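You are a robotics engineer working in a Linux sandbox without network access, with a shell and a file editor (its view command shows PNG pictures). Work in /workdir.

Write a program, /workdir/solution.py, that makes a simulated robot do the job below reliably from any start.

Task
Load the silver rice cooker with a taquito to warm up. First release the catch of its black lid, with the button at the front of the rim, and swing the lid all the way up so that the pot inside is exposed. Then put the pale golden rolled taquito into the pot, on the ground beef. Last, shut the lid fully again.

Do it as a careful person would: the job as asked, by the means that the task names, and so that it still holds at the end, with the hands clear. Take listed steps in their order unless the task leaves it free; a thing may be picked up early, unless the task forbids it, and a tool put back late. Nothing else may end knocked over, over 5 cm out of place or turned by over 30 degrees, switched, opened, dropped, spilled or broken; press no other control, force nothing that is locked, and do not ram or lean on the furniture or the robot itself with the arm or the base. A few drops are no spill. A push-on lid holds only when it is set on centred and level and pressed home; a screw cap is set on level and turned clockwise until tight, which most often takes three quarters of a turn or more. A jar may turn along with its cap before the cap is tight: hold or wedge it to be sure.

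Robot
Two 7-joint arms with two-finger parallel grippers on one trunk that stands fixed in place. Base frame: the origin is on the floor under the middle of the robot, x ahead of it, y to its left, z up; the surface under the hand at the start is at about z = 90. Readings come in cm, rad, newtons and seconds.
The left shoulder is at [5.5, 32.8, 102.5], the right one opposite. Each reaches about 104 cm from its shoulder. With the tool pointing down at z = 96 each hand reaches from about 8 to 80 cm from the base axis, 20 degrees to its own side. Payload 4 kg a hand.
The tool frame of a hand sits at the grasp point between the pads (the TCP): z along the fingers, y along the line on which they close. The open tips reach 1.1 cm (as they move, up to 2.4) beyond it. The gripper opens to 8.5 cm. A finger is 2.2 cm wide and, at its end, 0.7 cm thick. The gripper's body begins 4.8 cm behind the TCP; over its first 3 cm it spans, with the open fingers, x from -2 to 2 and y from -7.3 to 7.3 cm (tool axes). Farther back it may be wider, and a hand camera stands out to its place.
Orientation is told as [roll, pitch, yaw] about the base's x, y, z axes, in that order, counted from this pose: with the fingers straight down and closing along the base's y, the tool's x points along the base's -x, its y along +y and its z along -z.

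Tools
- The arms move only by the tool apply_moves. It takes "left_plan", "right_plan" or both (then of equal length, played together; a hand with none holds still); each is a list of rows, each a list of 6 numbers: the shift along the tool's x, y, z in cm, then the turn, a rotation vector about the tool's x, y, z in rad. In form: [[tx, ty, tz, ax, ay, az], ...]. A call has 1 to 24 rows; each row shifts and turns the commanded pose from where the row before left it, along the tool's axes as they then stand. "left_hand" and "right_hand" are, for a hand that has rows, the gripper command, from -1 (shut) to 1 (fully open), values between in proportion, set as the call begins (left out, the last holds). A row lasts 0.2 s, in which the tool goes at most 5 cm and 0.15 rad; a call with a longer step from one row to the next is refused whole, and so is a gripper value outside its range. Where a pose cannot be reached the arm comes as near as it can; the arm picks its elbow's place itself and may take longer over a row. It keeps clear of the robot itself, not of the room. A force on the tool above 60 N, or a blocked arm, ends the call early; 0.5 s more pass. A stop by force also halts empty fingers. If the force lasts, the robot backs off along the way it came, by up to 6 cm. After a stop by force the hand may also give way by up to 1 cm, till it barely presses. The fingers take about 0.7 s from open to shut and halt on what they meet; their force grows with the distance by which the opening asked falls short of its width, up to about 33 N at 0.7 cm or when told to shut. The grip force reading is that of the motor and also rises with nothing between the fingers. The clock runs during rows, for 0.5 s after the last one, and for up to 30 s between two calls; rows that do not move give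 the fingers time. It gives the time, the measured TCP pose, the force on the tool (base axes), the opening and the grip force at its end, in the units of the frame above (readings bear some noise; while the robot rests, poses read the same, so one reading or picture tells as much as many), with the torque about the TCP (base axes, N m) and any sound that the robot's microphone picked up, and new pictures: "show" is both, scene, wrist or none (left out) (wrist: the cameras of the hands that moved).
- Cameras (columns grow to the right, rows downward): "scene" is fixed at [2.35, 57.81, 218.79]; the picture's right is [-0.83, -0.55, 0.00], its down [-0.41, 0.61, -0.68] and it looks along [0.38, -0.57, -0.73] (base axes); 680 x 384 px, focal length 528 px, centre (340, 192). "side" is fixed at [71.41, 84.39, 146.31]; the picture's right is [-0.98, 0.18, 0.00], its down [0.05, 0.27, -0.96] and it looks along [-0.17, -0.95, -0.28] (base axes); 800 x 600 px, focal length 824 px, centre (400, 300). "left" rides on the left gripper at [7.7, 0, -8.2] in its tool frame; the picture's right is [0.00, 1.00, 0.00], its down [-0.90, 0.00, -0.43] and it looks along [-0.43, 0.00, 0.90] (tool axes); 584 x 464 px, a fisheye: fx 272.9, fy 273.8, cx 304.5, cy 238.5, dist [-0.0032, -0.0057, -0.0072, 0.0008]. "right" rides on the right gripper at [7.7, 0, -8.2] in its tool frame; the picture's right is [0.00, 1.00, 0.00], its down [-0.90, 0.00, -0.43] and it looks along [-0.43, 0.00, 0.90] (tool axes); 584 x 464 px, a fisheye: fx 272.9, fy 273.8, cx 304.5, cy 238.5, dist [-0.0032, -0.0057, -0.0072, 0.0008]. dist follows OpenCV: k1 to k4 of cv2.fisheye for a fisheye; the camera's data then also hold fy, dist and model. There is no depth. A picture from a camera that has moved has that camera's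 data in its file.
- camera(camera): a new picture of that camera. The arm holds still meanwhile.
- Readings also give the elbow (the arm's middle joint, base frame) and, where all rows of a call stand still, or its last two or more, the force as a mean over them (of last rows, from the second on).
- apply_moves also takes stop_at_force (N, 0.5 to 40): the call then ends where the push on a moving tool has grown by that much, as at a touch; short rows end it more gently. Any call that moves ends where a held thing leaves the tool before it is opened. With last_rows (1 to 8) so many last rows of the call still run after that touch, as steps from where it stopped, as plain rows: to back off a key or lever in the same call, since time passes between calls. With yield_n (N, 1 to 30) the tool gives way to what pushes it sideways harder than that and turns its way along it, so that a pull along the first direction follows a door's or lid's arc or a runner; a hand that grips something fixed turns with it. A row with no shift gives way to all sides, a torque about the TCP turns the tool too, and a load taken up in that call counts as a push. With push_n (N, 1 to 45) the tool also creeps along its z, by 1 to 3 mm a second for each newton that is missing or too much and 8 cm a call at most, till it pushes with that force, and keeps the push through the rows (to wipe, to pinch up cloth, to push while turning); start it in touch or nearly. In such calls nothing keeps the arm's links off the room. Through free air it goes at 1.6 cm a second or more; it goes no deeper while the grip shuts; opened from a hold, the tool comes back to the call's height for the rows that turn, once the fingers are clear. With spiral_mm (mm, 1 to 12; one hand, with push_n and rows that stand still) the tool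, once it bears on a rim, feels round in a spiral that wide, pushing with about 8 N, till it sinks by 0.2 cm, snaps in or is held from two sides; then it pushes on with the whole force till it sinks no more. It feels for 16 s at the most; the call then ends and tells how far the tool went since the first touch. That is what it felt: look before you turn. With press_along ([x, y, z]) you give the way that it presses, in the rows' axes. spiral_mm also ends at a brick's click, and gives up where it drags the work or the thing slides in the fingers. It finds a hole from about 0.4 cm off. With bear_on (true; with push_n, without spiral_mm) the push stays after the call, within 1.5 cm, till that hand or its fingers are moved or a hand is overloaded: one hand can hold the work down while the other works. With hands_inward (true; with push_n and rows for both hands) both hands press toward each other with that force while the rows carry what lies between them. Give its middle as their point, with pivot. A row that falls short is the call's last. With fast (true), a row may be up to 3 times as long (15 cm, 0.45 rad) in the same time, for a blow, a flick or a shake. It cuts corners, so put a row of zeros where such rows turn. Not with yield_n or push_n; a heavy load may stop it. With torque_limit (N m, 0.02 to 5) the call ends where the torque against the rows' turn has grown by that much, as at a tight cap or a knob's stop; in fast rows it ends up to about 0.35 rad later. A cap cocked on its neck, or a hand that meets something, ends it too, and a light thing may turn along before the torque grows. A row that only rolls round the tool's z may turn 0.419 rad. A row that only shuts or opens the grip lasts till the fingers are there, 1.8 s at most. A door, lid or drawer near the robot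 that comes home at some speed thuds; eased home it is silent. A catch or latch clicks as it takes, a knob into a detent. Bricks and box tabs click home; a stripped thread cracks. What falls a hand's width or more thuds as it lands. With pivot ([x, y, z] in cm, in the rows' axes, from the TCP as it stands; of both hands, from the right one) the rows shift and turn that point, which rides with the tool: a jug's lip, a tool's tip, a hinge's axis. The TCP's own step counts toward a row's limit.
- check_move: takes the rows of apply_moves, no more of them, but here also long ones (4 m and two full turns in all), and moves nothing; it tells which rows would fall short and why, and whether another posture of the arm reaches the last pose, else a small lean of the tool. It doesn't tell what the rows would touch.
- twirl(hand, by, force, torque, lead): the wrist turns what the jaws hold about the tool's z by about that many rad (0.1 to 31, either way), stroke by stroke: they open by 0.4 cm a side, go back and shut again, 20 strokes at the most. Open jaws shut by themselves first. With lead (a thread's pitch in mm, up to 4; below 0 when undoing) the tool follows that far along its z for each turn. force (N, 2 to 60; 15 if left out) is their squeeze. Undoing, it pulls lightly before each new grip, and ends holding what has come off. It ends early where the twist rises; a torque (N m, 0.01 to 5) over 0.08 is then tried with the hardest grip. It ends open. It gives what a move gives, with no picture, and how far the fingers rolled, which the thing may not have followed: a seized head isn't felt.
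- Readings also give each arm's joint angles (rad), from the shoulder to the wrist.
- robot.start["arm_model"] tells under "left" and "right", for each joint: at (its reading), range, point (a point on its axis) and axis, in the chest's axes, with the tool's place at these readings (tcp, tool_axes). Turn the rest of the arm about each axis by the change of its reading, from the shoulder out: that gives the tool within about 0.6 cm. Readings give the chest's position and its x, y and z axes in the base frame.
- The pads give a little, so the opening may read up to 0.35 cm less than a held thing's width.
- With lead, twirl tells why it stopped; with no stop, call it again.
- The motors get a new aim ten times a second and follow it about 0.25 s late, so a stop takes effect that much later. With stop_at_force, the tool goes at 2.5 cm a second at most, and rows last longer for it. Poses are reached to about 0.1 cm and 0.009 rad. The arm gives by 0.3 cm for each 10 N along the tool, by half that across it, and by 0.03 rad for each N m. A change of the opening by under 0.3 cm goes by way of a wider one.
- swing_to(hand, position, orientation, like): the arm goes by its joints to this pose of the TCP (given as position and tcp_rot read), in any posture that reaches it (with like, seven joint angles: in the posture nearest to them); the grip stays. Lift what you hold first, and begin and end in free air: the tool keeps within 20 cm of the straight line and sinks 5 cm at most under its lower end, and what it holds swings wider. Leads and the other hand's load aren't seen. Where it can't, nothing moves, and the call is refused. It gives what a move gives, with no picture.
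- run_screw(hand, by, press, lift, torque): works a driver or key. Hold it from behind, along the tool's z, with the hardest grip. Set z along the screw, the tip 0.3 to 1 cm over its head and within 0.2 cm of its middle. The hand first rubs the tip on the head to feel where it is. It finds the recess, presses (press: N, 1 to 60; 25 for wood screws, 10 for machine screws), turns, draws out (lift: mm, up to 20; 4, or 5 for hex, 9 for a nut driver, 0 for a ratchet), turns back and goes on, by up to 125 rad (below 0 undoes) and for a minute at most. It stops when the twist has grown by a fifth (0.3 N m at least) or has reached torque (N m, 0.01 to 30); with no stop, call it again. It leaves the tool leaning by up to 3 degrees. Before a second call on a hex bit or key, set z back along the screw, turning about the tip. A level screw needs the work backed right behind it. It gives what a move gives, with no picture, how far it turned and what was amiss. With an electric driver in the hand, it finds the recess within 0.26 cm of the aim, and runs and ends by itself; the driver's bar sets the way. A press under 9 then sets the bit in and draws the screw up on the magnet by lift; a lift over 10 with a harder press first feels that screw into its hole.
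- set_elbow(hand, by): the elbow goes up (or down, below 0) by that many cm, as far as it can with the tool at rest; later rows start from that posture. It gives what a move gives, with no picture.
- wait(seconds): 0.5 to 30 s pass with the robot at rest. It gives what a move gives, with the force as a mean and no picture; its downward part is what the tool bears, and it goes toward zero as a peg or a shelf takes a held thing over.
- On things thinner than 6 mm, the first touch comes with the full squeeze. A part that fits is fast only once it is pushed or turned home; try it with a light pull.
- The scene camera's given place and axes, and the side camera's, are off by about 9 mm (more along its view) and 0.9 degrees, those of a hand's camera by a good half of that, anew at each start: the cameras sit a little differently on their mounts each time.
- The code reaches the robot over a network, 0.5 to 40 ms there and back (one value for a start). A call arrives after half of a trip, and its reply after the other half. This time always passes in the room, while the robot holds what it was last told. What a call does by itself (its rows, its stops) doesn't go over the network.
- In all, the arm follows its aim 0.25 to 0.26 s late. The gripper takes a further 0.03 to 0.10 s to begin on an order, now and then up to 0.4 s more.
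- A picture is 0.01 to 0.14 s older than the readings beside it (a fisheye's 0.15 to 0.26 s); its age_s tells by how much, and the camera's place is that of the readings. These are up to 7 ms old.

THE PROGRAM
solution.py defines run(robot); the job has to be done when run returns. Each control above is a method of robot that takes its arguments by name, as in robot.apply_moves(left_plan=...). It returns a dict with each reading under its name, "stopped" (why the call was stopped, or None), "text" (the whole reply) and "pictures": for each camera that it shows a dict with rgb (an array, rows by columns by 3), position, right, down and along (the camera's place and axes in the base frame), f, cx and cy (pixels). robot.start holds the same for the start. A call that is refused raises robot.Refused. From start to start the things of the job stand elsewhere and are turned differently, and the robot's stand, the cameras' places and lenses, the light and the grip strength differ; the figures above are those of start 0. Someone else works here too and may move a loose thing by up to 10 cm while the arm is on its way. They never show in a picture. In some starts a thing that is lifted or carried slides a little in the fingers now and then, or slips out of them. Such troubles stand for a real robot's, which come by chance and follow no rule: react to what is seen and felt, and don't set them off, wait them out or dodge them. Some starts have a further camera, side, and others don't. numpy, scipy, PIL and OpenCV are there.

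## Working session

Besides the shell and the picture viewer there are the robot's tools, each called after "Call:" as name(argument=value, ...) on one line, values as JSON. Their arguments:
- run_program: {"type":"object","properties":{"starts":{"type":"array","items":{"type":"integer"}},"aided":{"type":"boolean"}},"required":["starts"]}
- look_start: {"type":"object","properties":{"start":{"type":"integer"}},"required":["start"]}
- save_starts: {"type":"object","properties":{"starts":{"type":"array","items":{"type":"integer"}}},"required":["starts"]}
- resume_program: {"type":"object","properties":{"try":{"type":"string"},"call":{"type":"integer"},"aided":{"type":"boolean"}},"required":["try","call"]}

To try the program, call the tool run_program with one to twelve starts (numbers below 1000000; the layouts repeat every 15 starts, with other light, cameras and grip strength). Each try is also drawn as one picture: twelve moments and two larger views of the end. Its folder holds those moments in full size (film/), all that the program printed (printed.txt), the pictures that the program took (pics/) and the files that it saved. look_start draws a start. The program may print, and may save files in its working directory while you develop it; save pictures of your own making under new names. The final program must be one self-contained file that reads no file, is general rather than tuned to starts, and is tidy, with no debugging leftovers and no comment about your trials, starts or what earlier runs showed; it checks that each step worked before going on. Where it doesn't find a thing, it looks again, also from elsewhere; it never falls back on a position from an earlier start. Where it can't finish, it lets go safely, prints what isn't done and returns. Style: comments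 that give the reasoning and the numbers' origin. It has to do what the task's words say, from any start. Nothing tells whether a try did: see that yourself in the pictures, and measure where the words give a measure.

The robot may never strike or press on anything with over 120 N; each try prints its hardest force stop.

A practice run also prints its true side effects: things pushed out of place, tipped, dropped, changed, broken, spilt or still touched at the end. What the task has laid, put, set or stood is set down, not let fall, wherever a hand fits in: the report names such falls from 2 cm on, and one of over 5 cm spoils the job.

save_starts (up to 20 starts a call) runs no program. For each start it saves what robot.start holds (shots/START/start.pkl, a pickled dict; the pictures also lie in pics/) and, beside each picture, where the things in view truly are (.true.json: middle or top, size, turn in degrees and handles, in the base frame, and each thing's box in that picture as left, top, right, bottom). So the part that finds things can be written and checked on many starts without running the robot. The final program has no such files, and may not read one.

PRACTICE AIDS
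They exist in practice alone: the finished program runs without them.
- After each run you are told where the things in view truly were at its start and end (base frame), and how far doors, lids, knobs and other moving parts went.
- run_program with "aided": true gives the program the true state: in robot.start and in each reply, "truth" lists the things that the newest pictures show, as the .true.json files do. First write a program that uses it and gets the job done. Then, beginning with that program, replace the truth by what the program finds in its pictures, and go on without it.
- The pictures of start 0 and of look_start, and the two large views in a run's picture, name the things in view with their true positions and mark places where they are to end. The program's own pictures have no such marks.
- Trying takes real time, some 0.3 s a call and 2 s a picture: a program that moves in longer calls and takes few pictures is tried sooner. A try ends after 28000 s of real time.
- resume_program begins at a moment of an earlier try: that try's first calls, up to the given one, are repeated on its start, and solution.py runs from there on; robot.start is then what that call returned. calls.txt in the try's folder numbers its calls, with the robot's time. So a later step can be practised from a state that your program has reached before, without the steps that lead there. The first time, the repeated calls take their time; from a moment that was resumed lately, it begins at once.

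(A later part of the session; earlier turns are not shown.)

View /workdir/runs/027_start320/film.png

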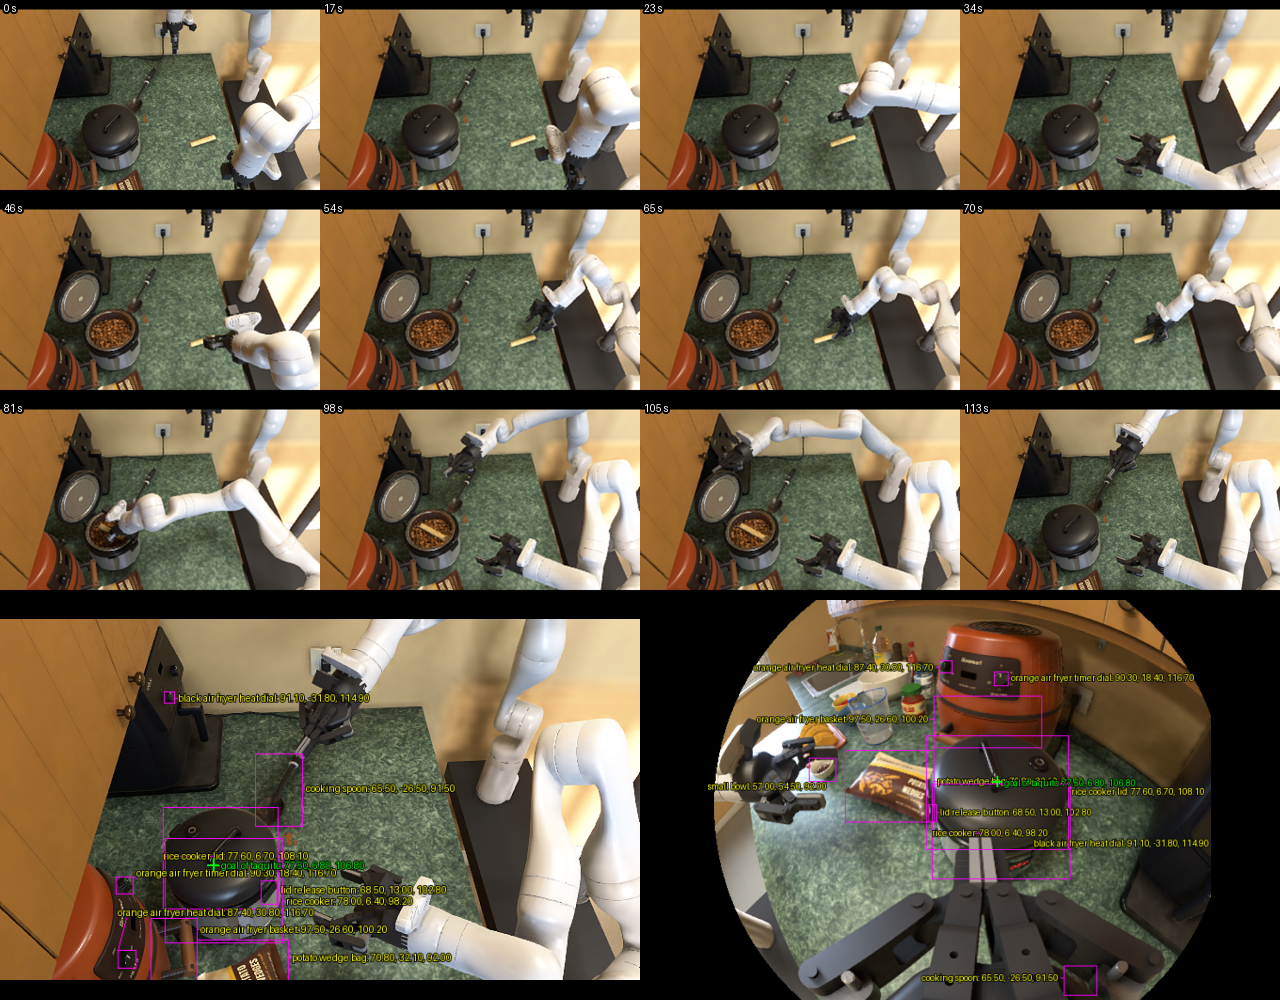

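Call:
run_program(starts=[321,322,323,426,427,428,534,536,641,645,752,754], aided=false)

```text
start 321: the program ran to its end; ended at 105 s after 69 calls; force stops 0; side effects: none; picture: runs/028_start321/film.png
truly, at the start (base frame, cm): rice cooker lid middle [77.6, 6.7, 108.1], turned to 1.2 degrees (shut 0.0, open 91.0); taquito middle [50.8, 15.2, 90.9], turned 117.0 degrees; black air fryer plug middle [54.0, -53.8, 106.2], turned -180.0 degrees; cooking spoon middle [65.5, -26.5, 91.5], turned 68.0 degrees; small bowl middle [57.0, 54.5, 92.0], turned -90.0 degrees; lid release button middle [68.5, 13.0, 102.8], slid to -0.0 (shut 0.0, open 0.4); potato wedge bag middle [70.8, 32.1, 92.0]
truly, at the end (base frame, cm): rice cooker lid middle [77.6, 6.7, 108.1], turned to 1.2 degrees (shut 0.0, open 91.0); taquito middle [77.1, 6.8, 103.4], turned 145.0 degrees; lid release button middle [68.5, 13.0, 102.8], slid to -0.0 (shut 0.0, open 0.4); potato wedge bag middle [70.8, 32.1, 92.0]; cook button middle [71.0, -2.1, 96.3], slid to -0.0 (shut 0.0, open 0.2); rice cooker middle [78.0, 6.4, 98.2], turned -124.0 degrees; orange air fryer heat dial middle [87.4, 30.8, 116.7], turned to 0.0 degrees (shut 0.0, open 240.0); orange air fryer timer dial middle [90.3, 18.4, 116.7], turned to 0.0 degrees (shut 0.0, open 240.0); small bowl middle [57.0, 54.5, 92.0], turned -90.0 degrees; orange air fryer basket middle [97.5, 26.6, 100.2], turned -77.0 degrees; cooking spoon middle [65.5, -26.5, 91.5], turned 68.0 degrees; black air fryer heat dial middle [91.1, -31.8, 114.9], turned to 0.0 degrees (shut 0.0, open 240.0)
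truly, parts that move: rice cooker lid turns from 0 (shut) to 91 (open) degrees: 1.2 at the start, -0 to 91 on the way, 1.2 at the end; lid release button slides from 0 (shut) to 4 (open) mm: -0 at the start, -0 to 3 on the way, -0 at the end; cook button slides from 0 (shut) to 2 (open) mm: -0 at the start, -0 to -0 on the way, -0 at the end; warm button slides from 0 (shut) to 2 (open) mm: -0 at the start, -0 to -0 on the way, -0 at the end; orange air fryer heat dial turns from 0 (shut) to 240 (open) degrees: 0 at the start, 0 to 0 on the way, 0 at the end; orange air fryer timer dial turns from 0 (shut) to 240 (open) degrees: 0 at the start, 0 to 0 on the way, 0 at the end; black air fryer heat dial turns from 0 (shut) to 240 (open) degrees: 0 at the start, 0 to 0 on the way, 0 at the end; black air fryer timer dial turns from 0 (shut) to 240 (open) degrees: 0 at the start, 0 to 0 on the way, 0 at the end
Done: the taquito was laid on the beef and the lid is shut.

start 322: the program ran to its end; ended at 105 s after 69 calls; force stops 0; side effects: none; picture: runs/028_start322/film.png
truly, at the start (base frame, cm): rice cooker lid middle [82.6, 6.7, 108.1], turned to 1.2 degrees (shut 0.0, open 91.0); taquito middle [54.3, 15.5, 90.9], turned 70.0 degrees; inner pot middle [82.5, 6.8, 99.8], turned -124.0 degrees; black air fryer plug middle [59.0, -53.8, 106.2], turned -180.0 degrees; cooking spoon middle [70.5, -26.5, 91.5], turned 68.0 degrees; small bowl middle [62.0, 54.5, 92.0], turned -90.0 degrees; lid release button middle [73.5, 13.0, 102.8], slid to -0.0 (shut 0.0, open 0.4); potato wedge bag middle [75.8, 32.1, 92.0]; cook button middle [76.0, -2.1, 96.3], slid to -0.0 (shut 0.0, open 0.2)
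truly, at the end (base frame, cm): rice cooker lid middle [82.6, 6.7, 108.1], turned to 1.2 degrees (shut 0.0, open 91.0); taquito middle [82.1, 6.7, 103.4], turned 145.0 degrees; inner pot middle [82.5, 6.8, 99.8], turned -124.0 degrees; lid release button middle [73.5, 13.0, 102.8], slid to -0.0 (shut 0.0, open 0.4); potato wedge bag middle [75.8, 32.1, 92.0]; cook button middle [76.0, -2.1, 96.3], slid to -0.0 (shut 0.0, open 0.2); rice cooker middle [83.0, 6.4, 98.2], turned -124.0 degrees; orange air fryer heat dial middle [92.4, 30.8, 116.7], turned to 0.0 degrees (shut 0.0, open 240.0); orange air fryer timer dial middle [95.3, 18.4, 116.7], turned to 0.0 degrees (shut 0.0, open 240.0); cooking spoon middle [70.5, -26.5, 91.5], turned 68.0 degrees; orange air fryer basket middle [102.5, 26.6, 100.2], turned -77.0 degrees; small bowl middle [62.0, 54.5, 92.0], turned -90.0 degrees; black air fryer heat dial middle [96.1, -31.8, 114.9], turned to 0.0 degrees (shut 0.0, open 240.0)
truly, parts that move: rice cooker lid turns from 0 (shut) to 91 (open) degrees: 1.2 at the start, -0 to 91 on the way, 1.2 at the end; lid release button slides from 0 (shut) to 4 (open) mm: -0 at the start, -0 to 3.3 on the way, -0 at the end; cook button slides from 0 (shut) to 2 (open) mm: -0 at the start, -0 to -0 on the way, -0 at the end; warm button slides from 0 (shut) to 2 (open) mm: -0 at the start, -0 to -0 on the way, -0 at the end; orange air fryer heat dial turns from 0 (shut) to 240 (open) degrees: 0 at the start, 0 to 0 on the way, 0 at the end; orange air fryer timer dial turns from 0 (shut) to 240 (open) degrees: 0 at the start, 0 to 0 on the way, 0 at the end; black air fryer heat dial turns from 0 (shut) to 240 (open) degrees: 0 at the start, 0 to 0 on the way, 0 at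 the end; black air fryer timer dial turns from 0 (shut) to 240 (open) degrees: 0 at the start, 0 to 0 on the way, 0 at the end
Done: the taquito was laid on the beef and the lid is shut.

start 323: the program ran to its end; ended at 144 s after 101 calls; force stops 0; side effects: none; picture: runs/028_start323/film.png
truly, at the start (base frame, cm): rice cooker lid middle [82.6, 6.7, 108.1], turned to 1.2 degrees (shut 0.0, open 91.0); taquito middle [41.7, -8.8, 90.9], turned -6.0 degrees; black air fryer plug middle [59.0, -53.8, 106.2], turned -180.0 degrees; cooking spoon middle [70.5, -26.5, 91.5], turned 68.0 degrees; small bowl middle [62.0, 54.5, 92.0], turned -90.0 degrees; lid release button middle [73.5, 13.0, 102.8], slid to -0.0 (shut 0.0, open 0.4); potato wedge bag middle [75.8, 32.1, 92.0]; cook button middle [76.0, -2.1, 96.3], slid to -0.0 (shut 0.0, open 0.2)
truly, at the end (base frame, cm): rice cooker lid middle [82.6, 6.7, 108.1], turned to 1.2 degrees (shut 0.0, open 91.0); taquito middle [82.2, 6.7, 103.5], turned -34.0 degrees; lid release button middle [73.5, 13.0, 102.8], slid to -0.0 (shut 0.0, open 0.4); potato wedge bag middle [75.8, 32.1, 92.0]; cook button middle [76.0, -2.1, 96.3], slid to -0.0 (shut 0.0, open 0.2); rice cooker middle [83.0, 6.4, 98.2], turned -124.0 degrees; orange air fryer heat dial middle [92.4, 30.8, 116.7], turned to 0.0 degrees (shut 0.0, open 240.0); orange air fryer timer dial middle [95.3, 18.4, 116.7], turned to 0.0 degrees (shut 0.0, open 240.0); orange air fryer basket middle [102.5, 26.6, 100.2], turned -77.0 degrees; small bowl middle [62.0, 54.5, 92.0], turned -90.0 degrees; cooking spoon middle [70.5, -26.5, 91.5], turned 68.0 degrees; black air fryer heat dial middle [96.1, -31.8, 114.9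], turned to 0.0 degrees (shut 0.0, open 240.0)
truly, parts that move: rice cooker lid turns from 0 (shut) to 91 (open) degrees: 1.2 at the start, -0 to 91 on the way, 1.2 at the end; lid release button slides from 0 (shut) to 4 (open) mm: -0 at the start, -0 to 3.1 on the way, -0 at the end; cook button slides from 0 (shut) to 2 (open) mm: -0 at the start, -0 to -0 on the way, -0 at the end; warm button slides from 0 (shut) to 2 (open) mm: -0 at the start, -0 to -0 on the way, -0 at the end; orange air fryer heat dial turns from 0 (shut) to 240 (open) degrees: 0 at the start, 0 to 0 on the way, 0 at the end; orange air fryer timer dial turns from 0 (shut) to 240 (open) degrees: 0 at the start, 0 to 0 on the way, 0 at the end; black air fryer heat dial turns from 0 (shut) to 240 (open) degrees: 0 at the start, 0 to 0 on the way, 0 at the end; black air fryer timer dial turns from 0 (shut) to 240 (open) degrees: 0 at the start, 0 to 0 on the way, 0 at the end
Looking for it again: the taquito slipped out of the fingers.
Done: the taquito was laid on the beef and the lid is shut.

start 426: the program ran to its end; ended at 103 s after 69 calls; force stops 0; side effects: none; picture: runs/028_start426/film.png
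truly, at the start (base frame, cm): rice cooker lid middle [77.6, 6.7, 108.1], turned to 1.2 degrees (shut 0.0, open 91.0); taquito middle [50.8, 15.2, 90.9], turned 117.0 degrees; black air fryer plug middle [54.0, -53.8, 106.2], turned -180.0 degrees; cooking spoon middle [65.5, -26.5, 91.5], turned 68.0 degrees; small bowl middle [57.0, 54.5, 92.0], turned -90.0 degrees; lid release button middle [68.5, 13.0, 102.8], slid to -0.0 (shut 0.0, open 0.4); potato wedge bag middle [70.8, 32.1, 92.0]
truly, at the end (base frame, cm): rice cooker lid middle [77.6, 6.7, 108.1], turned to 1.2 degrees (shut 0.0, open 91.0); taquito middle [77.2, 6.7, 103.4], turned 145.0 degrees; lid release button middle [68.5, 13.0, 102.8], slid to -0.0 (shut 0.0, open 0.4); potato wedge bag middle [70.8, 32.1, 92.0]; rice cooker middle [78.0, 6.4, 98.2], turned -124.0 degrees; orange air fryer heat dial middle [87.4, 30.8, 116.7], turned to 0.0 degrees (shut 0.0, open 240.0); orange air fryer timer dial middle [90.3, 18.4, 116.7], turned to 0.0 degrees (shut 0.0, open 240.0); orange air fryer basket middle [97.5, 26.6, 100.2], turned -77.0 degrees; cooking spoon middle [65.5, -26.5, 91.5], turned 68.0 degrees; small bowl middle [57.0, 54.5, 92.0], turned -90.0 degrees; black air fryer heat dial middle [91.1, -31.8, 114.9], turned to 0.0 degrees (shut 0.0, open 240.0)
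truly, parts that move: rice cooker lid turns from 0 (shut) to 91 (open) degrees: 1.2 at the start, -0 to 91 on the way, 1.2 at the end; lid release button slides from 0 (shut) to 4 (open) mm: -0 at the start, -0 to 2.8 on the way, -0 at the end; cook button slides from 0 (shut) to 2 (open) mm: -0 at the start, -0 to -0 on the way, -0 at the end; warm button slides from 0 (shut) to 2 (open) mm: -0 at the start, -0 to -0 on the way, -0 at the end; orange air fryer heat dial turns from 0 (shut) to 240 (open) degrees: 0 at the start, 0 to 0 on the way, 0 at the end; orange air fryer timer dial turns from 0 (shut) to 240 (open) degrees: 0 at the start, 0 to 0 on the way, 0 at the end; black air fryer heat dial turns from 0 (shut) to 240 (open) degrees: 0 at the start, 0 to 0 on the way, 0 at the end; black air fryer timer dial turns from 0 (shut) to 240 (open) degrees: 0 at the start, 0 to 0 on the way, 0 at the end
Done: the taquito was laid on the beef and the lid is shut.

start 427: the program ran to its end; ended at 111 s after 73 calls; force stops 0; side effects: none; picture: runs/028_start427/film.png
truly, at the start (base frame, cm): rice cooker lid middle [82.6, 6.7, 108.1], turned to 1.2 degrees (shut 0.0, open 91.0); taquito middle [54.3, 15.5, 90.9], turned 70.0 degrees; black air fryer plug middle [59.0, -53.8, 106.2], turned -180.0 degrees; cooking spoon middle [70.5, -26.5, 91.5], turned 68.0 degrees; small bowl middle [62.0, 54.5, 92.0], turned -90.0 degrees; lid release button middle [73.5, 13.0, 102.8], slid to -0.0 (shut 0.0, open 0.4); potato wedge bag middle [75.8, 32.1, 92.0]; cook button middle [76.0, -2.1, 96.3], slid to -0.0 (shut 0.0, open 0.2)
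truly, at the end (base frame, cm): rice cooker lid middle [82.6, 6.7, 108.1], turned to 1.2 degrees (shut 0.0, open 91.0); taquito middle [82.4, 6.9, 103.3], turned -33.0 degrees; lid release button middle [73.5, 13.0, 102.8], slid to -0.0 (shut 0.0, open 0.4); potato wedge bag middle [75.8, 32.1, 92.0]; rice cooker middle [83.0, 6.4, 98.2], turned -124.0 degrees; orange air fryer heat dial middle [92.4, 30.8, 116.7], turned to 0.0 degrees (shut 0.0, open 240.0); orange air fryer timer dial middle [95.3, 18.4, 116.7], turned to 0.0 degrees (shut 0.0, open 240.0); cooking spoon middle [70.5, -26.5, 91.5], turned 68.0 degrees; small bowl middle [62.0, 54.5, 92.0], turned -90.0 degrees; orange air fryer basket middle [102.5, 26.6, 100.2], turned -77.0 degrees; black air fryer heat dial middle [96.1, -31.8, 114.9], turned to 0.0 degrees (shut 0.0, open 240.0)
truly, parts that move: rice cooker lid turns from 0 (shut) to 91 (open) degrees: 1.2 at the start, -0 to 91 on the way, 1.2 at the end; lid release button slides from 0 (shut) to 4 (open) mm: -0 at the start, -0 to 3.1 on the way, -0 at the end; cook button slides from 0 (shut) to 2 (open) mm: -0 at the start, -0 to -0 on the way, -0 at the end; warm button slides from 0 (shut) to 2 (open) mm: -0 at the start, -0 to -0 on the way, -0 at the end; orange air fryer heat dial turns from 0 (shut) to 240 (open) degrees: 0 at the start, 0 to 0 on the way, 0 at the end; orange air fryer timer dial turns from 0 (shut) to 240 (open) degrees: 0 at the start, 0 to 0 on the way, 0 at the end; black air fryer heat dial turns from 0 (shut) to 240 (open) degrees: 0 at the start, 0 to 0 on the way, 0 at the end; black air fryer timer dial turns from 0 (shut) to 240 (open) degrees: 0 at the start, 0 to 0 on the way, 0 at the end
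Done: the taquito was laid on the beef and the lid is shut.

start 428: the program ran to its end; ended at 102 s after 69 calls; force stops 0; side effects: none; picture: runs/028_start428/film.png
truly, at the start (base frame, cm): rice cooker lid middle [82.6, 6.7, 108.1], turned to 1.2 degrees (shut 0.0, open 91.0); taquito middle [41.7, -8.8, 90.9], turned -6.0 degrees; black air fryer plug middle [59.0, -53.8, 106.2], turned -180.0 degrees; cooking spoon middle [70.5, -26.5, 91.5], turned 68.0 degrees; small bowl middle [62.0, 54.5, 92.0], turned -90.0 degrees; lid release button middle [73.5, 13.0, 102.8], slid to -0.0 (shut 0.0, open 0.4); potato wedge bag middle [75.8, 32.1, 92.0]
truly, at the end (base frame, cm): rice cooker lid middle [82.6, 6.7, 108.1], turned to 1.2 degrees (shut 0.0, open 91.0); taquito middle [82.2, 6.7, 103.4], turned -34.0 degrees; lid release button middle [73.5, 13.0, 102.8], slid to -0.0 (shut 0.0, open 0.4); potato wedge bag middle [75.8, 32.1, 92.0]; rice cooker middle [83.0, 6.4, 98.2], turned -124.0 degrees; orange air fryer heat dial middle [92.4, 30.8, 116.7], turned to 0.0 degrees (shut 0.0, open 240.0); orange air fryer timer dial middle [95.3, 18.4, 116.7], turned to 0.0 degrees (shut 0.0, open 240.0); orange air fryer basket middle [102.5, 26.6, 100.2], turned -77.0 degrees; small bowl middle [62.0, 54.5, 92.0], turned -90.0 degrees; cooking spoon middle [70.5, -26.5, 91.5], turned 68.0 degrees; black air fryer heat dial middle [96.1, -31.8, 114.9], turned to 0.0 degrees (shut 0.0, open 240.0)
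truly, parts that move: rice cooker lid turns from 0 (shut) to 91 (open) degrees: 1.2 at the start, -0 to 91 on the way, 1.2 at the end; lid release button slides from 0 (shut) to 4 (open) mm: -0 at the start, -0 to 3.1 on the way, -0 at the end; cook button slides from 0 (shut) to 2 (open) mm: -0 at the start, -0 to -0 on the way, -0 at the end; warm button slides from 0 (shut) to 2 (open) mm: -0 at the start, -0 to -0 on the way, -0 at the end; orange air fryer heat dial turns from 0 (shut) to 240 (open) degrees: 0 at the start, 0 to 0 on the way, 0 at the end; orange air fryer timer dial turns from 0 (shut) to 240 (open) degrees: 0 at the start, 0 to 0 on the way, 0 at the end; black air fryer heat dial turns from 0 (shut) to 240 (open) degrees: 0 at the start, 0 to 0 on the way, 0 at the end; black air fryer timer dial turns from 0 (shut) to 240 (open) degrees: 0 at the start, 0 to 0 on the way, 0 at the end
Done: the taquito was laid on the beef and the lid is shut.

start 534: the program ran to its end; ended at 82 s after 59 calls; force stops 0; side effects: none; picture: runs/028_start534/film.png
truly, at the start (base frame, cm): rice cooker lid middle [72.6, 11.7, 108.1], turned to 1.2 degrees (shut 0.0, open 91.0); taquito middle [27.1, -0.4, 90.9], turned 106.0 degrees; black air fryer plug middle [49.0, -48.8, 106.2], turned -180.0 degrees; cooking spoon middle [60.5, -21.5, 91.5], turned 68.0 degrees; lid release button middle [63.5, 18.0, 102.8], slid to -0.0 (shut 0.0, open 0.4); potato wedge bag middle [65.8, 37.1, 92.0]; small bowl middle [52.0, 59.5, 92.0], turned -90.0 degrees; packet drawer middle [39.6, -28.9, 74.2], slid to 0.0 (shut 0.0, open 34.0); linen drawer middle [39.6, 13.4, 74.2], slid to 0.0 (shut 0.0, open 34.0); utensil drawer middle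 [39.6, 55.6, 74.2], slid to 0.0 (shut 0.0, open 34.0); rice cooker middle [73.0, 11.4, 98.2], turned -124.0 degrees
truly, at the end (base frame, cm): rice cooker lid middle [83.5, 4.3, 116.6], turned to 91.0 degrees (shut 0.0, open 91.0); taquito middle [40.9, 11.7, 91.0], turned 137.0 degrees; inner pot middle [72.5, 11.8, 99.8], turned -124.0 degrees; lid release button middle [63.5, 18.0, 102.8], slid to -0.0 (shut 0.0, open 0.4); black air fryer plug middle [49.0, -48.8, 106.2], turned -180.0 degrees; cook button middle [66.0, 2.9, 96.3], slid to -0.0 (shut 0.0, open 0.2); warm button middle [69.3, 1.3, 96.3], slid to -0.0 (shut 0.0, open 0.2); rice cooker middle [73.0, 11.4, 98.2], turned -124.0 degrees; potato wedge bag middle [65.8, 37.1, 92.0]; linen drawer middle [39.6, 13.4, 74.2], slid to 0.0 (shut 0.0, open 34.0); cooking spoon middle [60.5, -21.5, 91.5], turned 68.0 degrees; orange air fryer timer dial middle [85.3, 23.4, 116.7], turned to 0.0 degrees (shut 0.0, open 240.0)
truly, parts that move: rice cooker lid turns from 0 (shut) to 91 (open) degrees: 1.2 at the start, 1.2 to 91 on the way, 91 at the end; lid release button slides from 0 (shut) to 4 (open) mm: -0 at the start, -0 to 3.1 on the way, -0 at the end; packet drawer slides from 0 (shut) to 340 (open) mm: 0 at the start, 0 to 0 on the way, 0 at the end; linen drawer slides from 0 (shut) to 340 (open) mm: 0 at the start, 0 to 0 on the way, 0 at the end; utensil drawer slides from 0 (shut) to 340 (open) mm: 0 at the start, 0 to 0 on the way, 0 at the end; cook button slides from 0 (shut) to 2 (open) mm: -0 at the start, -0 to -0 on the way, -0 at the end; warm button slides from 0 (shut) to 2 (open) mm: -0 at the start, -0 to -0 on the way, -0 at the end; orange air fryer timer dial turns from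 0 (shut) to 240 (open) degrees: 0 at the start, 0 to 0 on the way, 0 at the end
Looking for it again: the taquito slipped out of the fingers.
Gave up: the left arm was stopped: stopped in row 1 (left hand): the held thing left the tool; the commanded pose is now the measured one. Not done: lay the taquito on the beef, shut the lid.

start 536: the program ran to its end; ended at 104 s after 69 calls; force stops 0; side effects: none; picture: runs/028_start536/film.png
truly, at the start (base frame, cm): rice cooker lid middle [82.6, 6.7, 108.1], turned to 1.2 degrees (shut 0.0, open 91.0); taquito middle [51.7, 3.3, 90.9], turned -10.0 degrees; black air fryer plug middle [59.0, -53.8, 106.2], turned -180.0 degrees; cooking spoon middle [70.5, -26.5, 91.5], turned 68.0 degrees; small bowl middle [62.0, 54.5, 92.0], turned -90.0 degrees; lid release button middle [73.5, 13.0, 102.8], slid to -0.0 (shut 0.0, open 0.4); potato wedge bag middle [75.8, 32.1, 92.0]
truly, at the end (base frame, cm): rice cooker lid middle [82.6, 6.7, 108.1], turned to 1.2 degrees (shut 0.0, open 91.0); taquito middle [82.5, 7.2, 103.5], turned -32.0 degrees; lid release button middle [73.5, 13.0, 102.8], slid to -0.0 (shut 0.0, open 0.4); potato wedge bag middle [75.8, 32.1, 92.0]; cook button middle [76.0, -2.1, 96.3], slid to -0.0 (shut 0.0, open 0.2); rice cooker middle [83.0, 6.4, 98.2], turned -124.0 degrees; orange air fryer heat dial middle [92.4, 30.8, 116.7], turned to 0.0 degrees (shut 0.0, open 240.0); orange air fryer timer dial middle [95.3, 18.4, 116.7], turned to 0.0 degrees (shut 0.0, open 240.0); small bowl middle [62.0, 54.5, 92.0], turned -90.0 degrees; orange air fryer basket middle [102.5, 26.6, 100.2], turned -77.0 degrees; cooking spoon middle [70.5, -26.5, 91.5],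 turned 68.0 degrees; black air fryer heat dial middle [96.1, -31.8, 114.9], turned to 0.0 degrees (shut 0.0, open 240.0)
truly, parts that move: rice cooker lid turns from 0 (shut) to 91 (open) degrees: 1.2 at the start, -0 to 91 on the way, 1.2 at the end; lid release button slides from 0 (shut) to 4 (open) mm: -0 at the start, -0 to 3 on the way, -0 at the end; cook button slides from 0 (shut) to 2 (open) mm: -0 at the start, -0 to -0 on the way, -0 at the end; warm button slides from 0 (shut) to 2 (open) mm: -0 at the start, -0 to -0 on the way, -0 at the end; orange air fryer heat dial turns from 0 (shut) to 240 (open) degrees: 0 at the start, 0 to 0 on the way, 0 at the end; orange air fryer timer dial turns from 0 (shut) to 240 (open) degrees: 0 at the start, 0 to 0 on the way, 0 at the end; black air fryer heat dial turns from 0 (shut) to 240 (open) degrees: 0 at the start, 0 to 0 on the way, 0 at the end; black air fryer timer dial turns from 0 (shut) to 240 (open) degrees: 0 at the start, 0 to 0 on the way, 0 at the end
Done: the taquito was laid on the beef and the lid is shut.

start 641: the program ran to its end; ended at 103 s after 69 calls; force stops 0; side effects: none; picture: runs/028_start641/film.png
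truly, at the start (base frame, cm): rice cooker lid middle [82.6, 6.7, 108.1], turned to 1.2 degrees (shut 0.0, open 91.0); taquito middle [51.7, 3.3, 90.9], turned -10.0 degrees; black air fryer plug middle [59.0, -53.8, 106.2], turned -180.0 degrees; cooking spoon middle [70.5, -26.5, 91.5], turned 68.0 degrees; small bowl middle [62.0, 54.5, 92.0], turned -90.0 degrees; packet drawer middle [49.6, -33.9, 74.2], slid to 0.0 (shut 0.0, open 34.0); lid release button middle [73.5, 13.0, 102.8], slid to -0.0 (shut 0.0, open 0.4); potato wedge bag middle [75.8, 32.1, 92.0]
truly, at the end (base frame, cm): rice cooker lid middle [82.6, 6.7, 108.1], turned to 1.2 degrees (shut 0.0, open 91.0); taquito middle [82.2, 6.6, 103.5], turned -35.0 degrees; lid release button middle [73.5, 13.0, 102.8], slid to -0.0 (shut 0.0, open 0.4); potato wedge bag middle [75.8, 32.1, 92.0]; rice cooker middle [83.0, 6.4, 98.2], turned -124.0 degrees; orange air fryer heat dial middle [92.4, 30.8, 116.7], turned to 0.0 degrees (shut 0.0, open 240.0); orange air fryer timer dial middle [95.3, 18.4, 116.7], turned to 0.0 degrees (shut 0.0, open 240.0); orange air fryer basket middle [102.5, 26.6, 100.2], turned -77.0 degrees; small bowl middle [62.0, 54.5, 92.0], turned -90.0 degrees; cooking spoon middle [70.5, -26.5, 91.5], turned 68.0 degrees; black air fryer heat dial middle [96.1, -31.8, 114.9], turned to 0.0 degrees (shut 0.0, open 240.0)
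truly, parts that move: rice cooker lid turns from 0 (shut) to 91 (open) degrees: 1.2 at the start, -0 to 91 on the way, 1.2 at the end; packet drawer slides from 0 (shut) to 340 (open) mm: 0 at the start, 0 to 0 on the way, 0 at the end; lid release button slides from 0 (shut) to 4 (open) mm: -0 at the start, -0 to 3 on the way, -0 at the end; cook button slides from 0 (shut) to 2 (open) mm: -0 at the start, -0 to -0 on the way, -0 at the end; warm button slides from 0 (shut) to 2 (open) mm: -0 at the start, -0 to -0 on the way, -0 at the end; orange air fryer heat dial turns from 0 (shut) to 240 (open) degrees: 0 at the start, 0 to 0 on the way, 0 at the end; orange air fryer timer dial turns from 0 (shut) to 240 (open) degrees: 0 at the start, 0 to 0 on the way, 0 at the end; black air fryer heat dial turns from 0 (shut) to 240 (open) degrees: 0 at the start, 0 to 0 on the way, 0 at the end
Done: the taquito was laid on the beef and the lid is shut.

start 645: the program ran to its end; ended at 107 s after 70 calls; force stops 0; side effects: none; picture: runs/028_start645/film.png
truly, at the start (base frame, cm): rice cooker lid middle [77.6, 1.7, 108.1], turned to 1.2 degrees (shut 0.0, open 91.0); taquito middle [37.0, -26.6, 90.9], turned -80.0 degrees; black air fryer plug middle [54.0, -58.8, 106.2], turned -180.0 degrees; small bowl middle [57.0, 49.5, 92.0], turned -90.0 degrees; cooking spoon middle [65.5, -31.5, 91.5], turned 68.0 degrees; packet drawer middle [44.6, -38.9, 74.2], slid to 0.0 (shut 0.0, open 34.0); potato wedge bag middle [70.8, 27.1, 92.0]; lid release button middle [68.5, 8.0, 102.8], slid to -0.0 (shut 0.0, open 0.4); taco shell middle [60.2, 62.3, 93.2], turned 4.0 degrees
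truly, at the end (base frame, cm): rice cooker lid middle [77.6, 1.7, 108.1], turned to 1.2 degrees (shut 0.0, open 91.0); taquito middle [77.0, 1.8, 103.5], turned -35.0 degrees; lid release button middle [68.5, 8.0, 102.8], slid to -0.0 (shut 0.0, open 0.4); potato wedge bag middle [70.8, 27.1, 92.0]; cook button middle [71.0, -7.1, 96.3], slid to -0.0 (shut 0.0, open 0.2); rice cooker middle [78.0, 1.4, 98.2], turned -124.0 degrees; orange air fryer heat dial middle [87.4, 25.8, 116.7], turned to 0.0 degrees (shut 0.0, open 240.0); orange air fryer timer dial middle [90.3, 13.4, 116.7], turned to 0.0 degrees (shut 0.0, open 240.0); orange air fryer basket middle [97.5, 21.6, 100.2], turned -77.0 degrees; small bowl middle [57.0, 49.5, 92.0], turned -90.0 degrees; cooking spoon middle [65.5, -31.5, 91.5], turned 68.0 degrees; black air fryer heat dial middle [91.1, -36.8, 114.9], turned to 0.0 degrees (shut 0.0, open 240.0); linen drawer middle [44.6, 3.4, 74.2], slid to 0.0 (shut 0.0, open 34.0)
truly, parts that move: rice cooker lid turns from 0 (shut) to 91 (open) degrees: 1.2 at the start, -0 to 91 on the way, 1.2 at the end; packet drawer slides from 0 (shut) to 340 (open) mm: 0 at the start, 0 to 0 on the way, 0 at the end; lid release button slides from 0 (shut) to 4 (open) mm: -0 at the start, -0 to 3 on the way, -0 at the end; linen drawer slides from 0 (shut) to 340 (open) mm: 0 at the start, 0 to 0 on the way, 0 at the end; cook button slides from 0 (shut) to 2 (open) mm: -0 at the start, -0 to -0 on the way, -0 at the end; orange air fryer heat dial turns from 0 (shut) to 240 (open) degrees: 0 at the start, 0 to 0 on the way, 0 at the end; orange air fryer timer dial turns from 0 (shut) to 240 (open) degrees: 0 at the start, 0 to 0 on the way, 0 at the end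; black air fryer heat dial turns from 0 (shut) to 240 (open) degrees: 0 at the start, 0 to 0 on the way, 0 at the end
Done: the taquito was laid on the beef and the lid is shut.

start 752: the program ran to its end; ended at 103 s after 69 calls; force stops 0; side effects: none; picture: runs/028_start752/film.png
truly, at the start (base frame, cm): rice cooker lid middle [77.6, 6.7, 108.1], turned to 1.2 degrees (shut 0.0, open 91.0); taquito middle [42.1, 10.3, 90.9], turned 13.0 degrees; black air fryer plug middle [54.0, -53.8, 106.2], turned -180.0 degrees; cooking spoon middle [65.5, -26.5, 91.5], turned 68.0 degrees; small bowl middle [57.0, 54.5, 92.0], turned -90.0 degrees; lid release button middle [68.5, 13.0, 102.8], slid to -0.0 (shut 0.0, open 0.4); potato wedge bag middle [70.8, 32.1, 92.0]; black air fryer heat dial middle [91.1, -31.8, 114.9], turned to 0.0 degrees (shut 0.0, open 240.0); cook button middle [71.0, -2.1, 96.3], slid to -0.0 (shut 0.0, open 0.2); warm button middle [74.3, -3.7, 96.3], slid to -0.0 (shut 0.0, open 0.2); black air fryer timer dial middle [91.1, -41.8, 114.9], turned to 0.0 degrees (shut 0.0, open 240.0); black air fryer cord middle [83.6, -53.2, 91.7]
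truly, at the end (base frame, cm): rice cooker lid middle [77.6, 6.7, 108.1], turned to 1.2 degrees (shut 0.0, open 91.0); taquito middle [77.0, 6.7, 103.5], turned -34.0 degrees; lid release button middle [68.5, 13.0, 102.8], slid to -0.0 (shut 0.0, open 0.4); potato wedge bag middle [70.8, 32.1, 92.0]; cook button middle [71.0, -2.1, 96.3], slid to -0.0 (shut 0.0, open 0.2); rice cooker middle [78.0, 6.4, 98.2], turned -124.0 degrees; orange air fryer heat dial middle [87.4, 30.8, 116.7], turned to 0.0 degrees (shut 0.0, open 240.0); orange air fryer timer dial middle [90.3, 18.4, 116.7], turned to 0.0 degrees (shut 0.0, open 240.0); cooking spoon middle [65.5, -26.5, 91.5], turned 68.0 degrees; orange air fryer basket middle [97.5, 26.6, 100.2], turned -77.0 degrees; small bowl middle [57.0, 54.5, 92.0], turned -90.0 degrees; black air fryer heat dial middle [91.1, -31.8, 114.9], turned to 0.0 degrees (shut 0.0, open 240.0)
truly, parts that move: rice cooker lid turns from 0 (shut) to 91 (open) degrees: 1.2 at the start, -0 to 91 on the way, 1.2 at the end; lid release button slides from 0 (shut) to 4 (open) mm: -0 at the start, -0 to 2.9 on the way, -0 at the end; black air fryer heat dial turns from 0 (shut) to 240 (open) degrees: 0 at the start, 0 to 0 on the way, 0 at the end; cook button slides from 0 (shut) to 2 (open) mm: -0 at the start, -0 to -0 on the way, -0 at the end; warm button slides from 0 (shut) to 2 (open) mm: -0 at the start, -0 to -0 on the way, -0 at the end; black air fryer timer dial turns from 0 (shut) to 240 (open) degrees: 0 at the start, 0 to 0 on the way, 0 at the end; orange air fryer heat dial turns from 0 (shut) to 240 (open) degrees: 0 at the start, 0 to 0 on the way, 0 at the end; orange air fryer timer dial turns from 0 (shut) to 240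 (open) degrees: 0 at the start, 0 to 0 on the way, 0 at the end
Done: the taquito was laid on the beef and the lid is shut.

start 754: the program ran to its end; ended at 105 s after 69 calls; force stops 0; side effects: none; picture: runs/028_start754/film.png
truly, at the start (base frame, cm): rice cooker lid middle [77.6, 1.7, 108.1], turned to 1.2 degrees (shut 0.0, open 91.0); taquito middle [35.5, 2.9, 90.9], turned 152.0 degrees; black air fryer plug middle [54.0, -58.8, 106.2], turned -180.0 degrees; small bowl middle [57.0, 49.5, 92.0], turned -90.0 degrees; cooking spoon middle [65.5, -31.5, 91.5], turned 68.0 degrees; potato wedge bag middle [70.8, 27.1, 92.0]; lid release button middle [68.5, 8.0, 102.8], slid to -0.0 (shut 0.0, open 0.4); taco shell middle [60.2, 62.3, 93.2], turned 4.0 degrees
truly, at the end (base frame, cm): rice cooker lid middle [77.6, 1.7, 108.1], turned to 1.2 degrees (shut 0.0, open 91.0); taquito middle [77.0, 1.7, 103.5], turned 146.0 degrees; lid release button middle [68.5, 8.0, 102.8], slid to -0.0 (shut 0.0, open 0.4); potato wedge bag middle [70.8, 27.1, 92.0]; cook button middle [71.0, -7.1, 96.3], slid to -0.0 (shut 0.0, open 0.2); rice cooker middle [78.0, 1.4, 98.2], turned -124.0 degrees; orange air fryer heat dial middle [87.4, 25.8, 116.7], turned to 0.0 degrees (shut 0.0, open 240.0); orange air fryer timer dial middle [90.3, 13.4, 116.7], turned to 0.0 degrees (shut 0.0, open 240.0); small bowl middle [57.0, 49.5, 92.0], turned -90.0 degrees; orange air fryer basket middle [97.5, 21.6, 100.2], turned -77.0 degrees; cooking spoon middle [65.5, -31.5, 91.5], turned 68.0 degrees; black air fryer heat dial middle [91.1, -36.8, 114.9], turned to 0.0 degrees (shut 0.0, open 240.0)
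truly, parts that move: rice cooker lid turns from 0 (shut) to 91 (open) degrees: 1.2 at the start, -0 to 91 on the way, 1.2 at the end; lid release button slides from 0 (shut) to 4 (open) mm: -0 at the start, -0 to 3 on the way, -0 at the end; cook button slides from 0 (shut) to 2 (open) mm: -0 at the start, -0 to -0 on the way, -0 at the end; orange air fryer heat dial turns from 0 (shut) to 240 (open) degrees: 0 at the start, 0 to 0 on the way, 0 at the end; orange air fryer timer dial turns from 0 (shut) to 240 (open) degrees: 0 at the start, 0 to 0 on the way, 0 at the end; warm button slides from 0 (shut) to 2 (open) mm: -0 at the start, -0 to -0 on the way, -0 at the end; black air fryer heat dial turns from 0 (shut) to 240 (open) degrees: 0 at the start, 0 to 0 on the way, 0 at the end; black air fryer timer dial turns from 0 (shut) to 240 (open) degrees: 0 at the start, 0 to 0 on the way, 0 at the end
Done: the taquito was laid on the beef and the lid is shut.
```

```bash
cd /workdir; ls runs/028_start534 runs/028_start534/film; cut -c1-330 runs/028_start534/calls.txt | tail -25; echo; sed -n 330,630p solution.py
```

```text
runs/028_start534:
calls.txt
film
film.png
pics
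printed.txt
solution.py

runs/028_start534/film:
00_0s.png
01_8s.png
02_23s.png
03_29s.png
04_35s.png
05_41s.png
06_52s.png
07_57s.png
08_62s.png
09_68s.png
10_82s.png
11_82s.png
35 53.9 s wait
36 53.9 s camera
37 54.9 s apply_moves
38 57.1 s apply_moves
39 58.1 s wait
40 58.1 s camera
41 58.9 s check_move
42 58.9 s check_move
43 58.9 s check_move
44 61.2 s apply_moves
45 62.2 s wait
46 62.3 s camera
47 63.2 s apply_moves
48 64.2 s wait
49 64.2 s camera
50 64.3 s check_move
51 65.1 s apply_moves
52 67.7 s apply_moves
53 68.6 s apply_moves
54 70.1 s apply_moves
55 71.9 s apply_moves
56 74.0 s apply_moves
57 74.7 s apply_moves
58 78.4 s apply_moves
59 81.7 s apply_moves

        def share(image, along, across):
            return view.sample(image, patch(spots[k], headings, along, across)).mean(-1)
        # Seen at a slant, the roll's outline is up to 1.3 cm larger than the roll. A side or an
        # end that touches something else only halves the score.
        spine, side, end = np.linspace(-5.2, 5.2, 11), TAQUITO_RADIUS + 1.4, TAQUITO_HALF + 2
        borders = [share(ground, spine, s * side) for s in (-1, 1)]
        borders += [share(ground, s * end, [-0.6, 0, 0.6]) for s in (-1, 1)]
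        brighter = share(bright, spine, 0) - share(bright, spine, [-side, side])
        return (ramp(share(golden, spine, 0), 0.5, 1) * ramp(brighter, 0.05, 0.2)
                * np.prod(0.5 + 0.5 * np.array(borders), 0))

    (k, heading), score = best_of(likeness, np.arange(len(spots)), rad(np.arange(0, 180, 6)))
    if score < 0.43:
        return None
    middle = spots[k]
    for _ in range(3):                  # settle on the centroid and long axis of the golden patch
        points = patch(middle, heading, around(0, TAQUITO_HALF + 1.5, 0.1), around(0, 1.8, 0.1))
        weights = view.sample(golden, points) ** 2
        middle = weights @ points / weights.sum()
        spread, axes = np.linalg.eigh(np.cov(points[:, :2].T, aweights=weights))
        heading = bearing(axes[:, 1])
    width, length = np.sqrt(12 * spread)    # the variance of a bar is its size squared over 12
    shortest = 9 if near[2] > BEEF_Z else 10.5      # one that leans on the rim looks shorter
    return Taquito(middle, heading, score) if width < 3.2 and length > shortest else None


def front_end(view, middle, heading):
    """How far ahead of `middle` the held taquito ends, seen against the counter."""
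    ahead = np.arange(1.5, 13, 0.1)
    golden = view.sample(view.golden, patch(middle, heading, ahead, 0))
    return ahead[np.argmax(np.cumsum(golden - 0.5))]


# ------------------------------------------------------------------------------------ moving

FINGERS_DOWN = np.diag([-1.0, 1.0, -1.0])   # the tool's axes at orientation [0, 0, 0]
FULL_OPENING = 8.5
TIP = 2.4                                   # the shut fingertips reach this far beyond the TCP
# The hand's outermost points in the tool's axes: fingertips, knuckles, camera, the bracket
# opposite it, and the wrist.
HAND_POINTS = np.array([*product((-1.1, 1.1), (-3.3, 3.3), (TIP,)),
                        *product((-2, 2), (-6.5, 0, 6.5), (-4.8, -7.8)),
                        *product((9.5,), (-2, 2), (-6.5, -10)),
                        *product((-5.6,), (-3, 3), (-8.3, -12.4)),
                        *product((-6, 6), (-6, 6), (-20, -31))])


class Pose(namedtuple('Pose', 'position heading tilt')):
    """The TCP's place, with the fingers tilted from straight down toward a heading, camera on top."""

    @property
    def axes(self):
        ahead, cos, sin = flat(self.heading), np.cos(self.tilt), np.sin(self.tilt)
        x, z = cos * ahead + sin * UP, sin * ahead - cos * UP
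        return np.column_stack([x, np.cross(z, x), z])

    def shifted(self, ahead=0.0, up=0.0, along_fingers=0.0):
        shift = ahead * flat(self.heading) + up * UP + along_fingers * self.axes[:, 2]
        return self._replace(position=self.position + shift)

    def carry(self, points):
        """Points given in the tool's axes, in the base frame."""
        return self.position + np.asarray(points) @ self.axes.T


def path(way, step, turn):
    """The poses after the first along straight lines through `way`, at most `step` and `turn` apart."""
    poses = []
    for a, b in zip(way, way[1:]):
        rows = max(np.linalg.norm(b.position - a.position) / step,
                   np.hypot(b.heading - a.heading, b.tilt - a.tilt) / turn)
        poses += [Pose(*(u + share * (v - u) for u, v in zip(a, b)))
                  for share in np.linspace(0, 1, int(rows) + 2)[1:]]
    return poses


def insist(robot, control, **arguments):
    """Make a call that may safely be repeated, again if the controller breaks it off."""
    for _ in range(2):
        with suppress(robot.Refused):
            return getattr(robot, control)(**arguments)
    return getattr(robot, control)(**arguments)


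class Arm:
    """One arm, moved by poses. While it is `loaded`, a move that loses the load raises Slipped."""

    def __init__(self, robot, side):
        self.robot, self.side = robot, side
        self.loaded = self.heard_thud = False
        self.read(robot.start, 0.0)

    def read(self, reply, last_heading):
        """Take over a reply's readings; headings count on past half a turn, as the wrist does."""
        self.heard_thud |= 'thud' in reply.get('text', '')
        self.opening = reply[f'{self.side}_opening']
        self.axes = Rotation.from_euler('xyz', reply[f'{self.side}_tcp_rot']).as_matrix() @ FINGERS_DOWN
        heading = last_heading + wrap(bearing(self.axes[:, 1]) + np.pi / 2 - last_heading)
        tilt = np.arctan2(self.axes[:, 2] @ flat(heading), -self.axes[2, 2])
        self.pose = Pose(np.array(reply[f'{self.side}_position'], float), heading, tilt)

    def settle(self):
        self.read(insist(self.robot, 'wait', seconds=0.5), self.pose.heading)

    def holds_taquito(self):
        """The pads give, so the opening may read 0.35 cm less than the roll is thick."""
        return -0.45 < self.opening - 2 * TAQUITO_RADIUS < 0.7

    def gap(self, pose):
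        """How far the hand is from this pose; a turn counts as it shows 10 cm from the TCP."""
        turn = Rotation.from_matrix(self.axes.T @ pose.axes).magnitude()
        return np.hypot(np.linalg.norm(self.pose.position - pose.position), 10 * turn)

    def plan(self, poses):
        """The argument of apply_moves whose rows lead from here through these poses."""
        position, axes, rows = self.pose.position, self.axes, []
        for pose in poses:
            turn = Rotation.from_matrix(axes.T @ pose.axes).as_rotvec()
            rows.append(np.concatenate([axes.T @ (pose.position - position), turn]).tolist())
            position, axes = pose.position, pose.axes
        return {f'{self.side}_plan': rows}

    def can_follow(self, way):
        reply = insist(self.robot, 'check_move', **self.plan(path([self.pose, *way], 15, 0.6)))
        return 'every row is in reach' in reply['text']

    def follow(self, *way, step=4.0, opening=None, touch=None):
        """Go through these poses, as near as the arm reaches; True if a `touch` (N) ended it."""
        extras = {} if touch is None else {'stop_at_force': touch}
        if opening is not None:
            extras[f'{self.side}_hand'] = 2 * opening / FULL_OPENING - 1
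        for _ in range(10):
            poses = path([self.pose, *way], step, 0.13)     # a row may go 5 cm and 0.15 rad
            try:
                reply = self.robot.apply_moves(**self.plan(poses[:24]), **extras)
                self.read(reply, self.pose.heading)
                stopped, way = reply['stopped'], poses[24:]
            except self.robot.Refused:  # broken off midway: go on from where the hand has got to
                self.settle()
                stopped, way = None, poses[np.argmin([self.gap(pose) for pose in poses[:24]]):]
            if stopped and self.loaded:
                self.settle()           # empty fingers need a moment to close on nothing
            if self.loaded and not self.holds_taquito():
                self.loaded = False
                raise Slipped('the taquito slipped out of the fingers')
            if stopped and touch is None:
                raise Failed(f'the {self.side} arm was stopped: {stopped}')
            if stopped or not way:
                return bool(stopped)
        raise Failed(f"the {self.side} arm doesn't get on")

    def go(self, *way, opening=None):
        """Go through these poses and arrive. Small errors add up on the way, so mend what is left."""
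        self.follow(*way, opening=opening)
        for _ in range(2):
            if self.gap(way[-1]) > 0.45:
                self.follow(way[-1])
        if self.gap(way[-1]) > 1.2:
            raise Failed(f"the {self.side} hand can't reach {way[-1].position.round()}")

    def feel(self, *way, touch, step=0.25):
        """Go slowly through these poses till the push grows by `touch` newtons; True if it did."""
        return self.follow(*way, step=step, touch=touch)

    def grip(self, opening):
        """The fingers take 0.7 s and may begin 0.5 s late: five rows and the 0.5 s after them do."""
        self.follow(*[self.pose] * 5, opening=opening)

    def swing(self, pose, like):
        """Go by the joints, into the posture nearest to the joint angles `like`."""
        orientation = Rotation.from_matrix(pose.axes @ FINGERS_DOWN).as_euler('xyz').tolist()
        reply = insist(self.robot, 'swing_to', hand=self.side, position=pose.position.tolist(),
                       orientation=orientation, like=like)
        self.read(reply, pose.heading)
        if reply['stopped']:
            raise Failed(f"the {self.side} arm was stopped: {reply['stopped']}")


# ------------------------------------------------------------------------------------ the job

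def lookout(x, y, height, heading, tilt):
    return Pose(np.array([x, y, COUNTER_Z + height], float), rad(heading), rad(tilt))


SHOULDER = np.array([5.5, 32.8, 102.5])     # the left one, given with the robot
ELBOW_UP = [0, 0, 0, 1.3, 0, 1.84, 0]       # fingers down, every roll joint in mid-range
# Places to look from, near the robot and higher than the shut cooker. Their headings, tilts and
# heights differ, as fit_mount needs. The survey ends facing the back of the counter.
SURVEY = [lookout(42, 18, 24, 20, 20), lookout(42, 10, 24, -80, 20),
          lookout(40, 22, 32, -80, 40), lookout(48, 20, 32, -22, 55)]
# The first of these sees the counter in front of the robot past the fingers; the others fill in.
LOOKOUTS = [lookout(40, 22, 32, -80, 40), lookout(40, 5, 32, -20, 25), lookout(42, 12, 28, 25, 35),
            lookout(46, -12, 28, -40, 30), lookout(34, 24, 34, -40, 50)]

# The taquito lies level along the hand's heading, so it is laid at the tilt it was picked with.
# With less tilt the arm runs out of reach over the pot; with more the hand comes down on the rim.
CARRY_TILT = rad(38)
GRIP_DEPTH = 1.7        # its axis under the TCP when the fingertips just clear what it lies on
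GRIP_AHEAD = 0.7        # its middle ahead of the TCP: the middle of the tilted pads at that depth
PICK_OPENING = 5.0      # leaves 1.5 at either side of it
GRIP_OPENING = 1.2      # 0.7 under its thickness gives the full squeeze, and tells if it is gone
# It can slide down by 0.8 and still be held, so it crosses the rim with 1.2 to spare.
OVER_RIM_Z = RIM_Z + 1.2 + TAQUITO_RADIUS + GRIP_DEPTH
# Stops on the way to a grasp, as (ahead, up). From 2 back the camera sees the roll's near end.
HOVER = [(-2, 10), (-2, 3.5)]
INTO_POT = [(0, 6), (0, 3)]


def grasp_of(taquito, heading):
    return Pose(taquito.middle, heading, CARRY_TILT).shifted(-GRIP_AHEAD, GRIP_DEPTH)


class Job:
    def __init__(self, robot):
        self.robot, self.left, self.right = robot, Arm(robot, 'left'), Arm(robot, 'right')
        self.mount = self.counter = self.cooker = None
        self.picked_at = None           # the hand's pose where it last took the taquito
        self.maybe_in_pot = False       # it has been carried over the rim
        self.laid_unseen = False        # it has been let go in the pot and not seen since

    def picture(self):
        """A fisheye picture is up to 0.26 s old and the arm as late, so let it come to rest first."""
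        self.left.settle()
        return insist(self.robot, 'camera', camera='left')['pictures']['left']

    def look(self):
        picture, half = self.picture(), self.left.opening / 2
        boxes = [product((-1.3, 1.3), (s * (half - 0.15), s * (half + 1)), (-3, TIP)) for s in (-1, 1)]
        return View(picture, self.mount, self.counter, [self.left.pose.carry(list(b)) for b in boxes])

    def look_from(self, pose):
        self.left.follow(pose, opening=FULL_OPENING)
        return self.look()

    def survey(self):
        """Bring both arms into a known posture, calibrate the left camera and find the cooker."""
        self.right.swing(lookout(36.3, -32.9, 32, 0, 0), ELBOW_UP)
        self.left.swing(lookout(36.3, 32.9, 32, 0, 0), ELBOW_UP)
        pictures = []
        for pose in SURVEY + LOOKOUTS:
            self.left.follow(pose, opening=FULL_OPENING)
            pictures.append(self.picture())
            if len(pictures) >= len(SURVEY):
                self.mount = fit_mount(pictures)
                if self.mount is not None:
                    break
        else:
            raise Failed("the hand camera can't be calibrated on the counter")
        # The counter fills most of the middle of these pictures, above the fingers.
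        self.counter = np.median([picture['rgb'][120:260, 200:400] for picture in pictures], (0, 1, 2))
        self.seek_cooker()

    def seek_cooker(self):
        for pose in SURVEY[-1:] + LOOKOUTS:
            cooker = find_cooker(self.look_from(pose))
            if cooker:
                self.cooker = cooker
                return
        raise Failed('the rice cooker is not to be seen')

    def face_cooker(self):
        """Look at the cooker and its whole lid from the front, and refresh its place.

        25 cm from the axis the fingers are well clear of the lid; farther back the arm is cramped.
        """
        for _ in range(3):
            before = self.cooker
            view = self.look_from(Pose(before.point(-25, RIM_Z + 8), before.heading, rad(76)))
            seen = find_cooker(view)
            if not seen:
                self.seek_cooker()
                continue
            self.cooker = seen
            if before.distance(seen.point(0, 0)) < 3:
                return view
        raise Failed("the rice cooker can't be made out from the front")

    # ---- opening

    def open_lid(self):
        self.face_cooker()
        # The button gives at about 3 N; from about 25 N on the cooker would tip.
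        for force in (7, 10, 13):
            self.press_button(force)
            view = self.face_cooker()
            if pot_in_sight(view, self.cooker) > 0.2:       # half of it or more shows when open
                break
        else:
            raise Failed("the lid doesn't come open")
        angle = lid_angle(view, self.cooker) or rad(45)
        if angle < LID_UP - rad(7):                         # the angle is seen to within 4 degrees
            self.raise_lid(angle)

    def press_button(self, force):
        """Press with the shut fingertips; the lid's spring then swings it up."""
        # At this tilt the hand clears the counter, and the tips' upper edge, 1 cm up, leads.
        on_it = Pose(self.cooker.point(-BUTTON[0], BUTTON[1] - 1), self.cooker.heading, rad(70))
        on_it = on_it.shifted(along_fingers=-TIP)
        self.left.go(on_it.shifted(ahead=-2), opening=0)
        self.left.feel(on_it.shifted(ahead=1), touch=force, step=0.3)
        self.left.go(on_it.shifted(ahead=-6))
```

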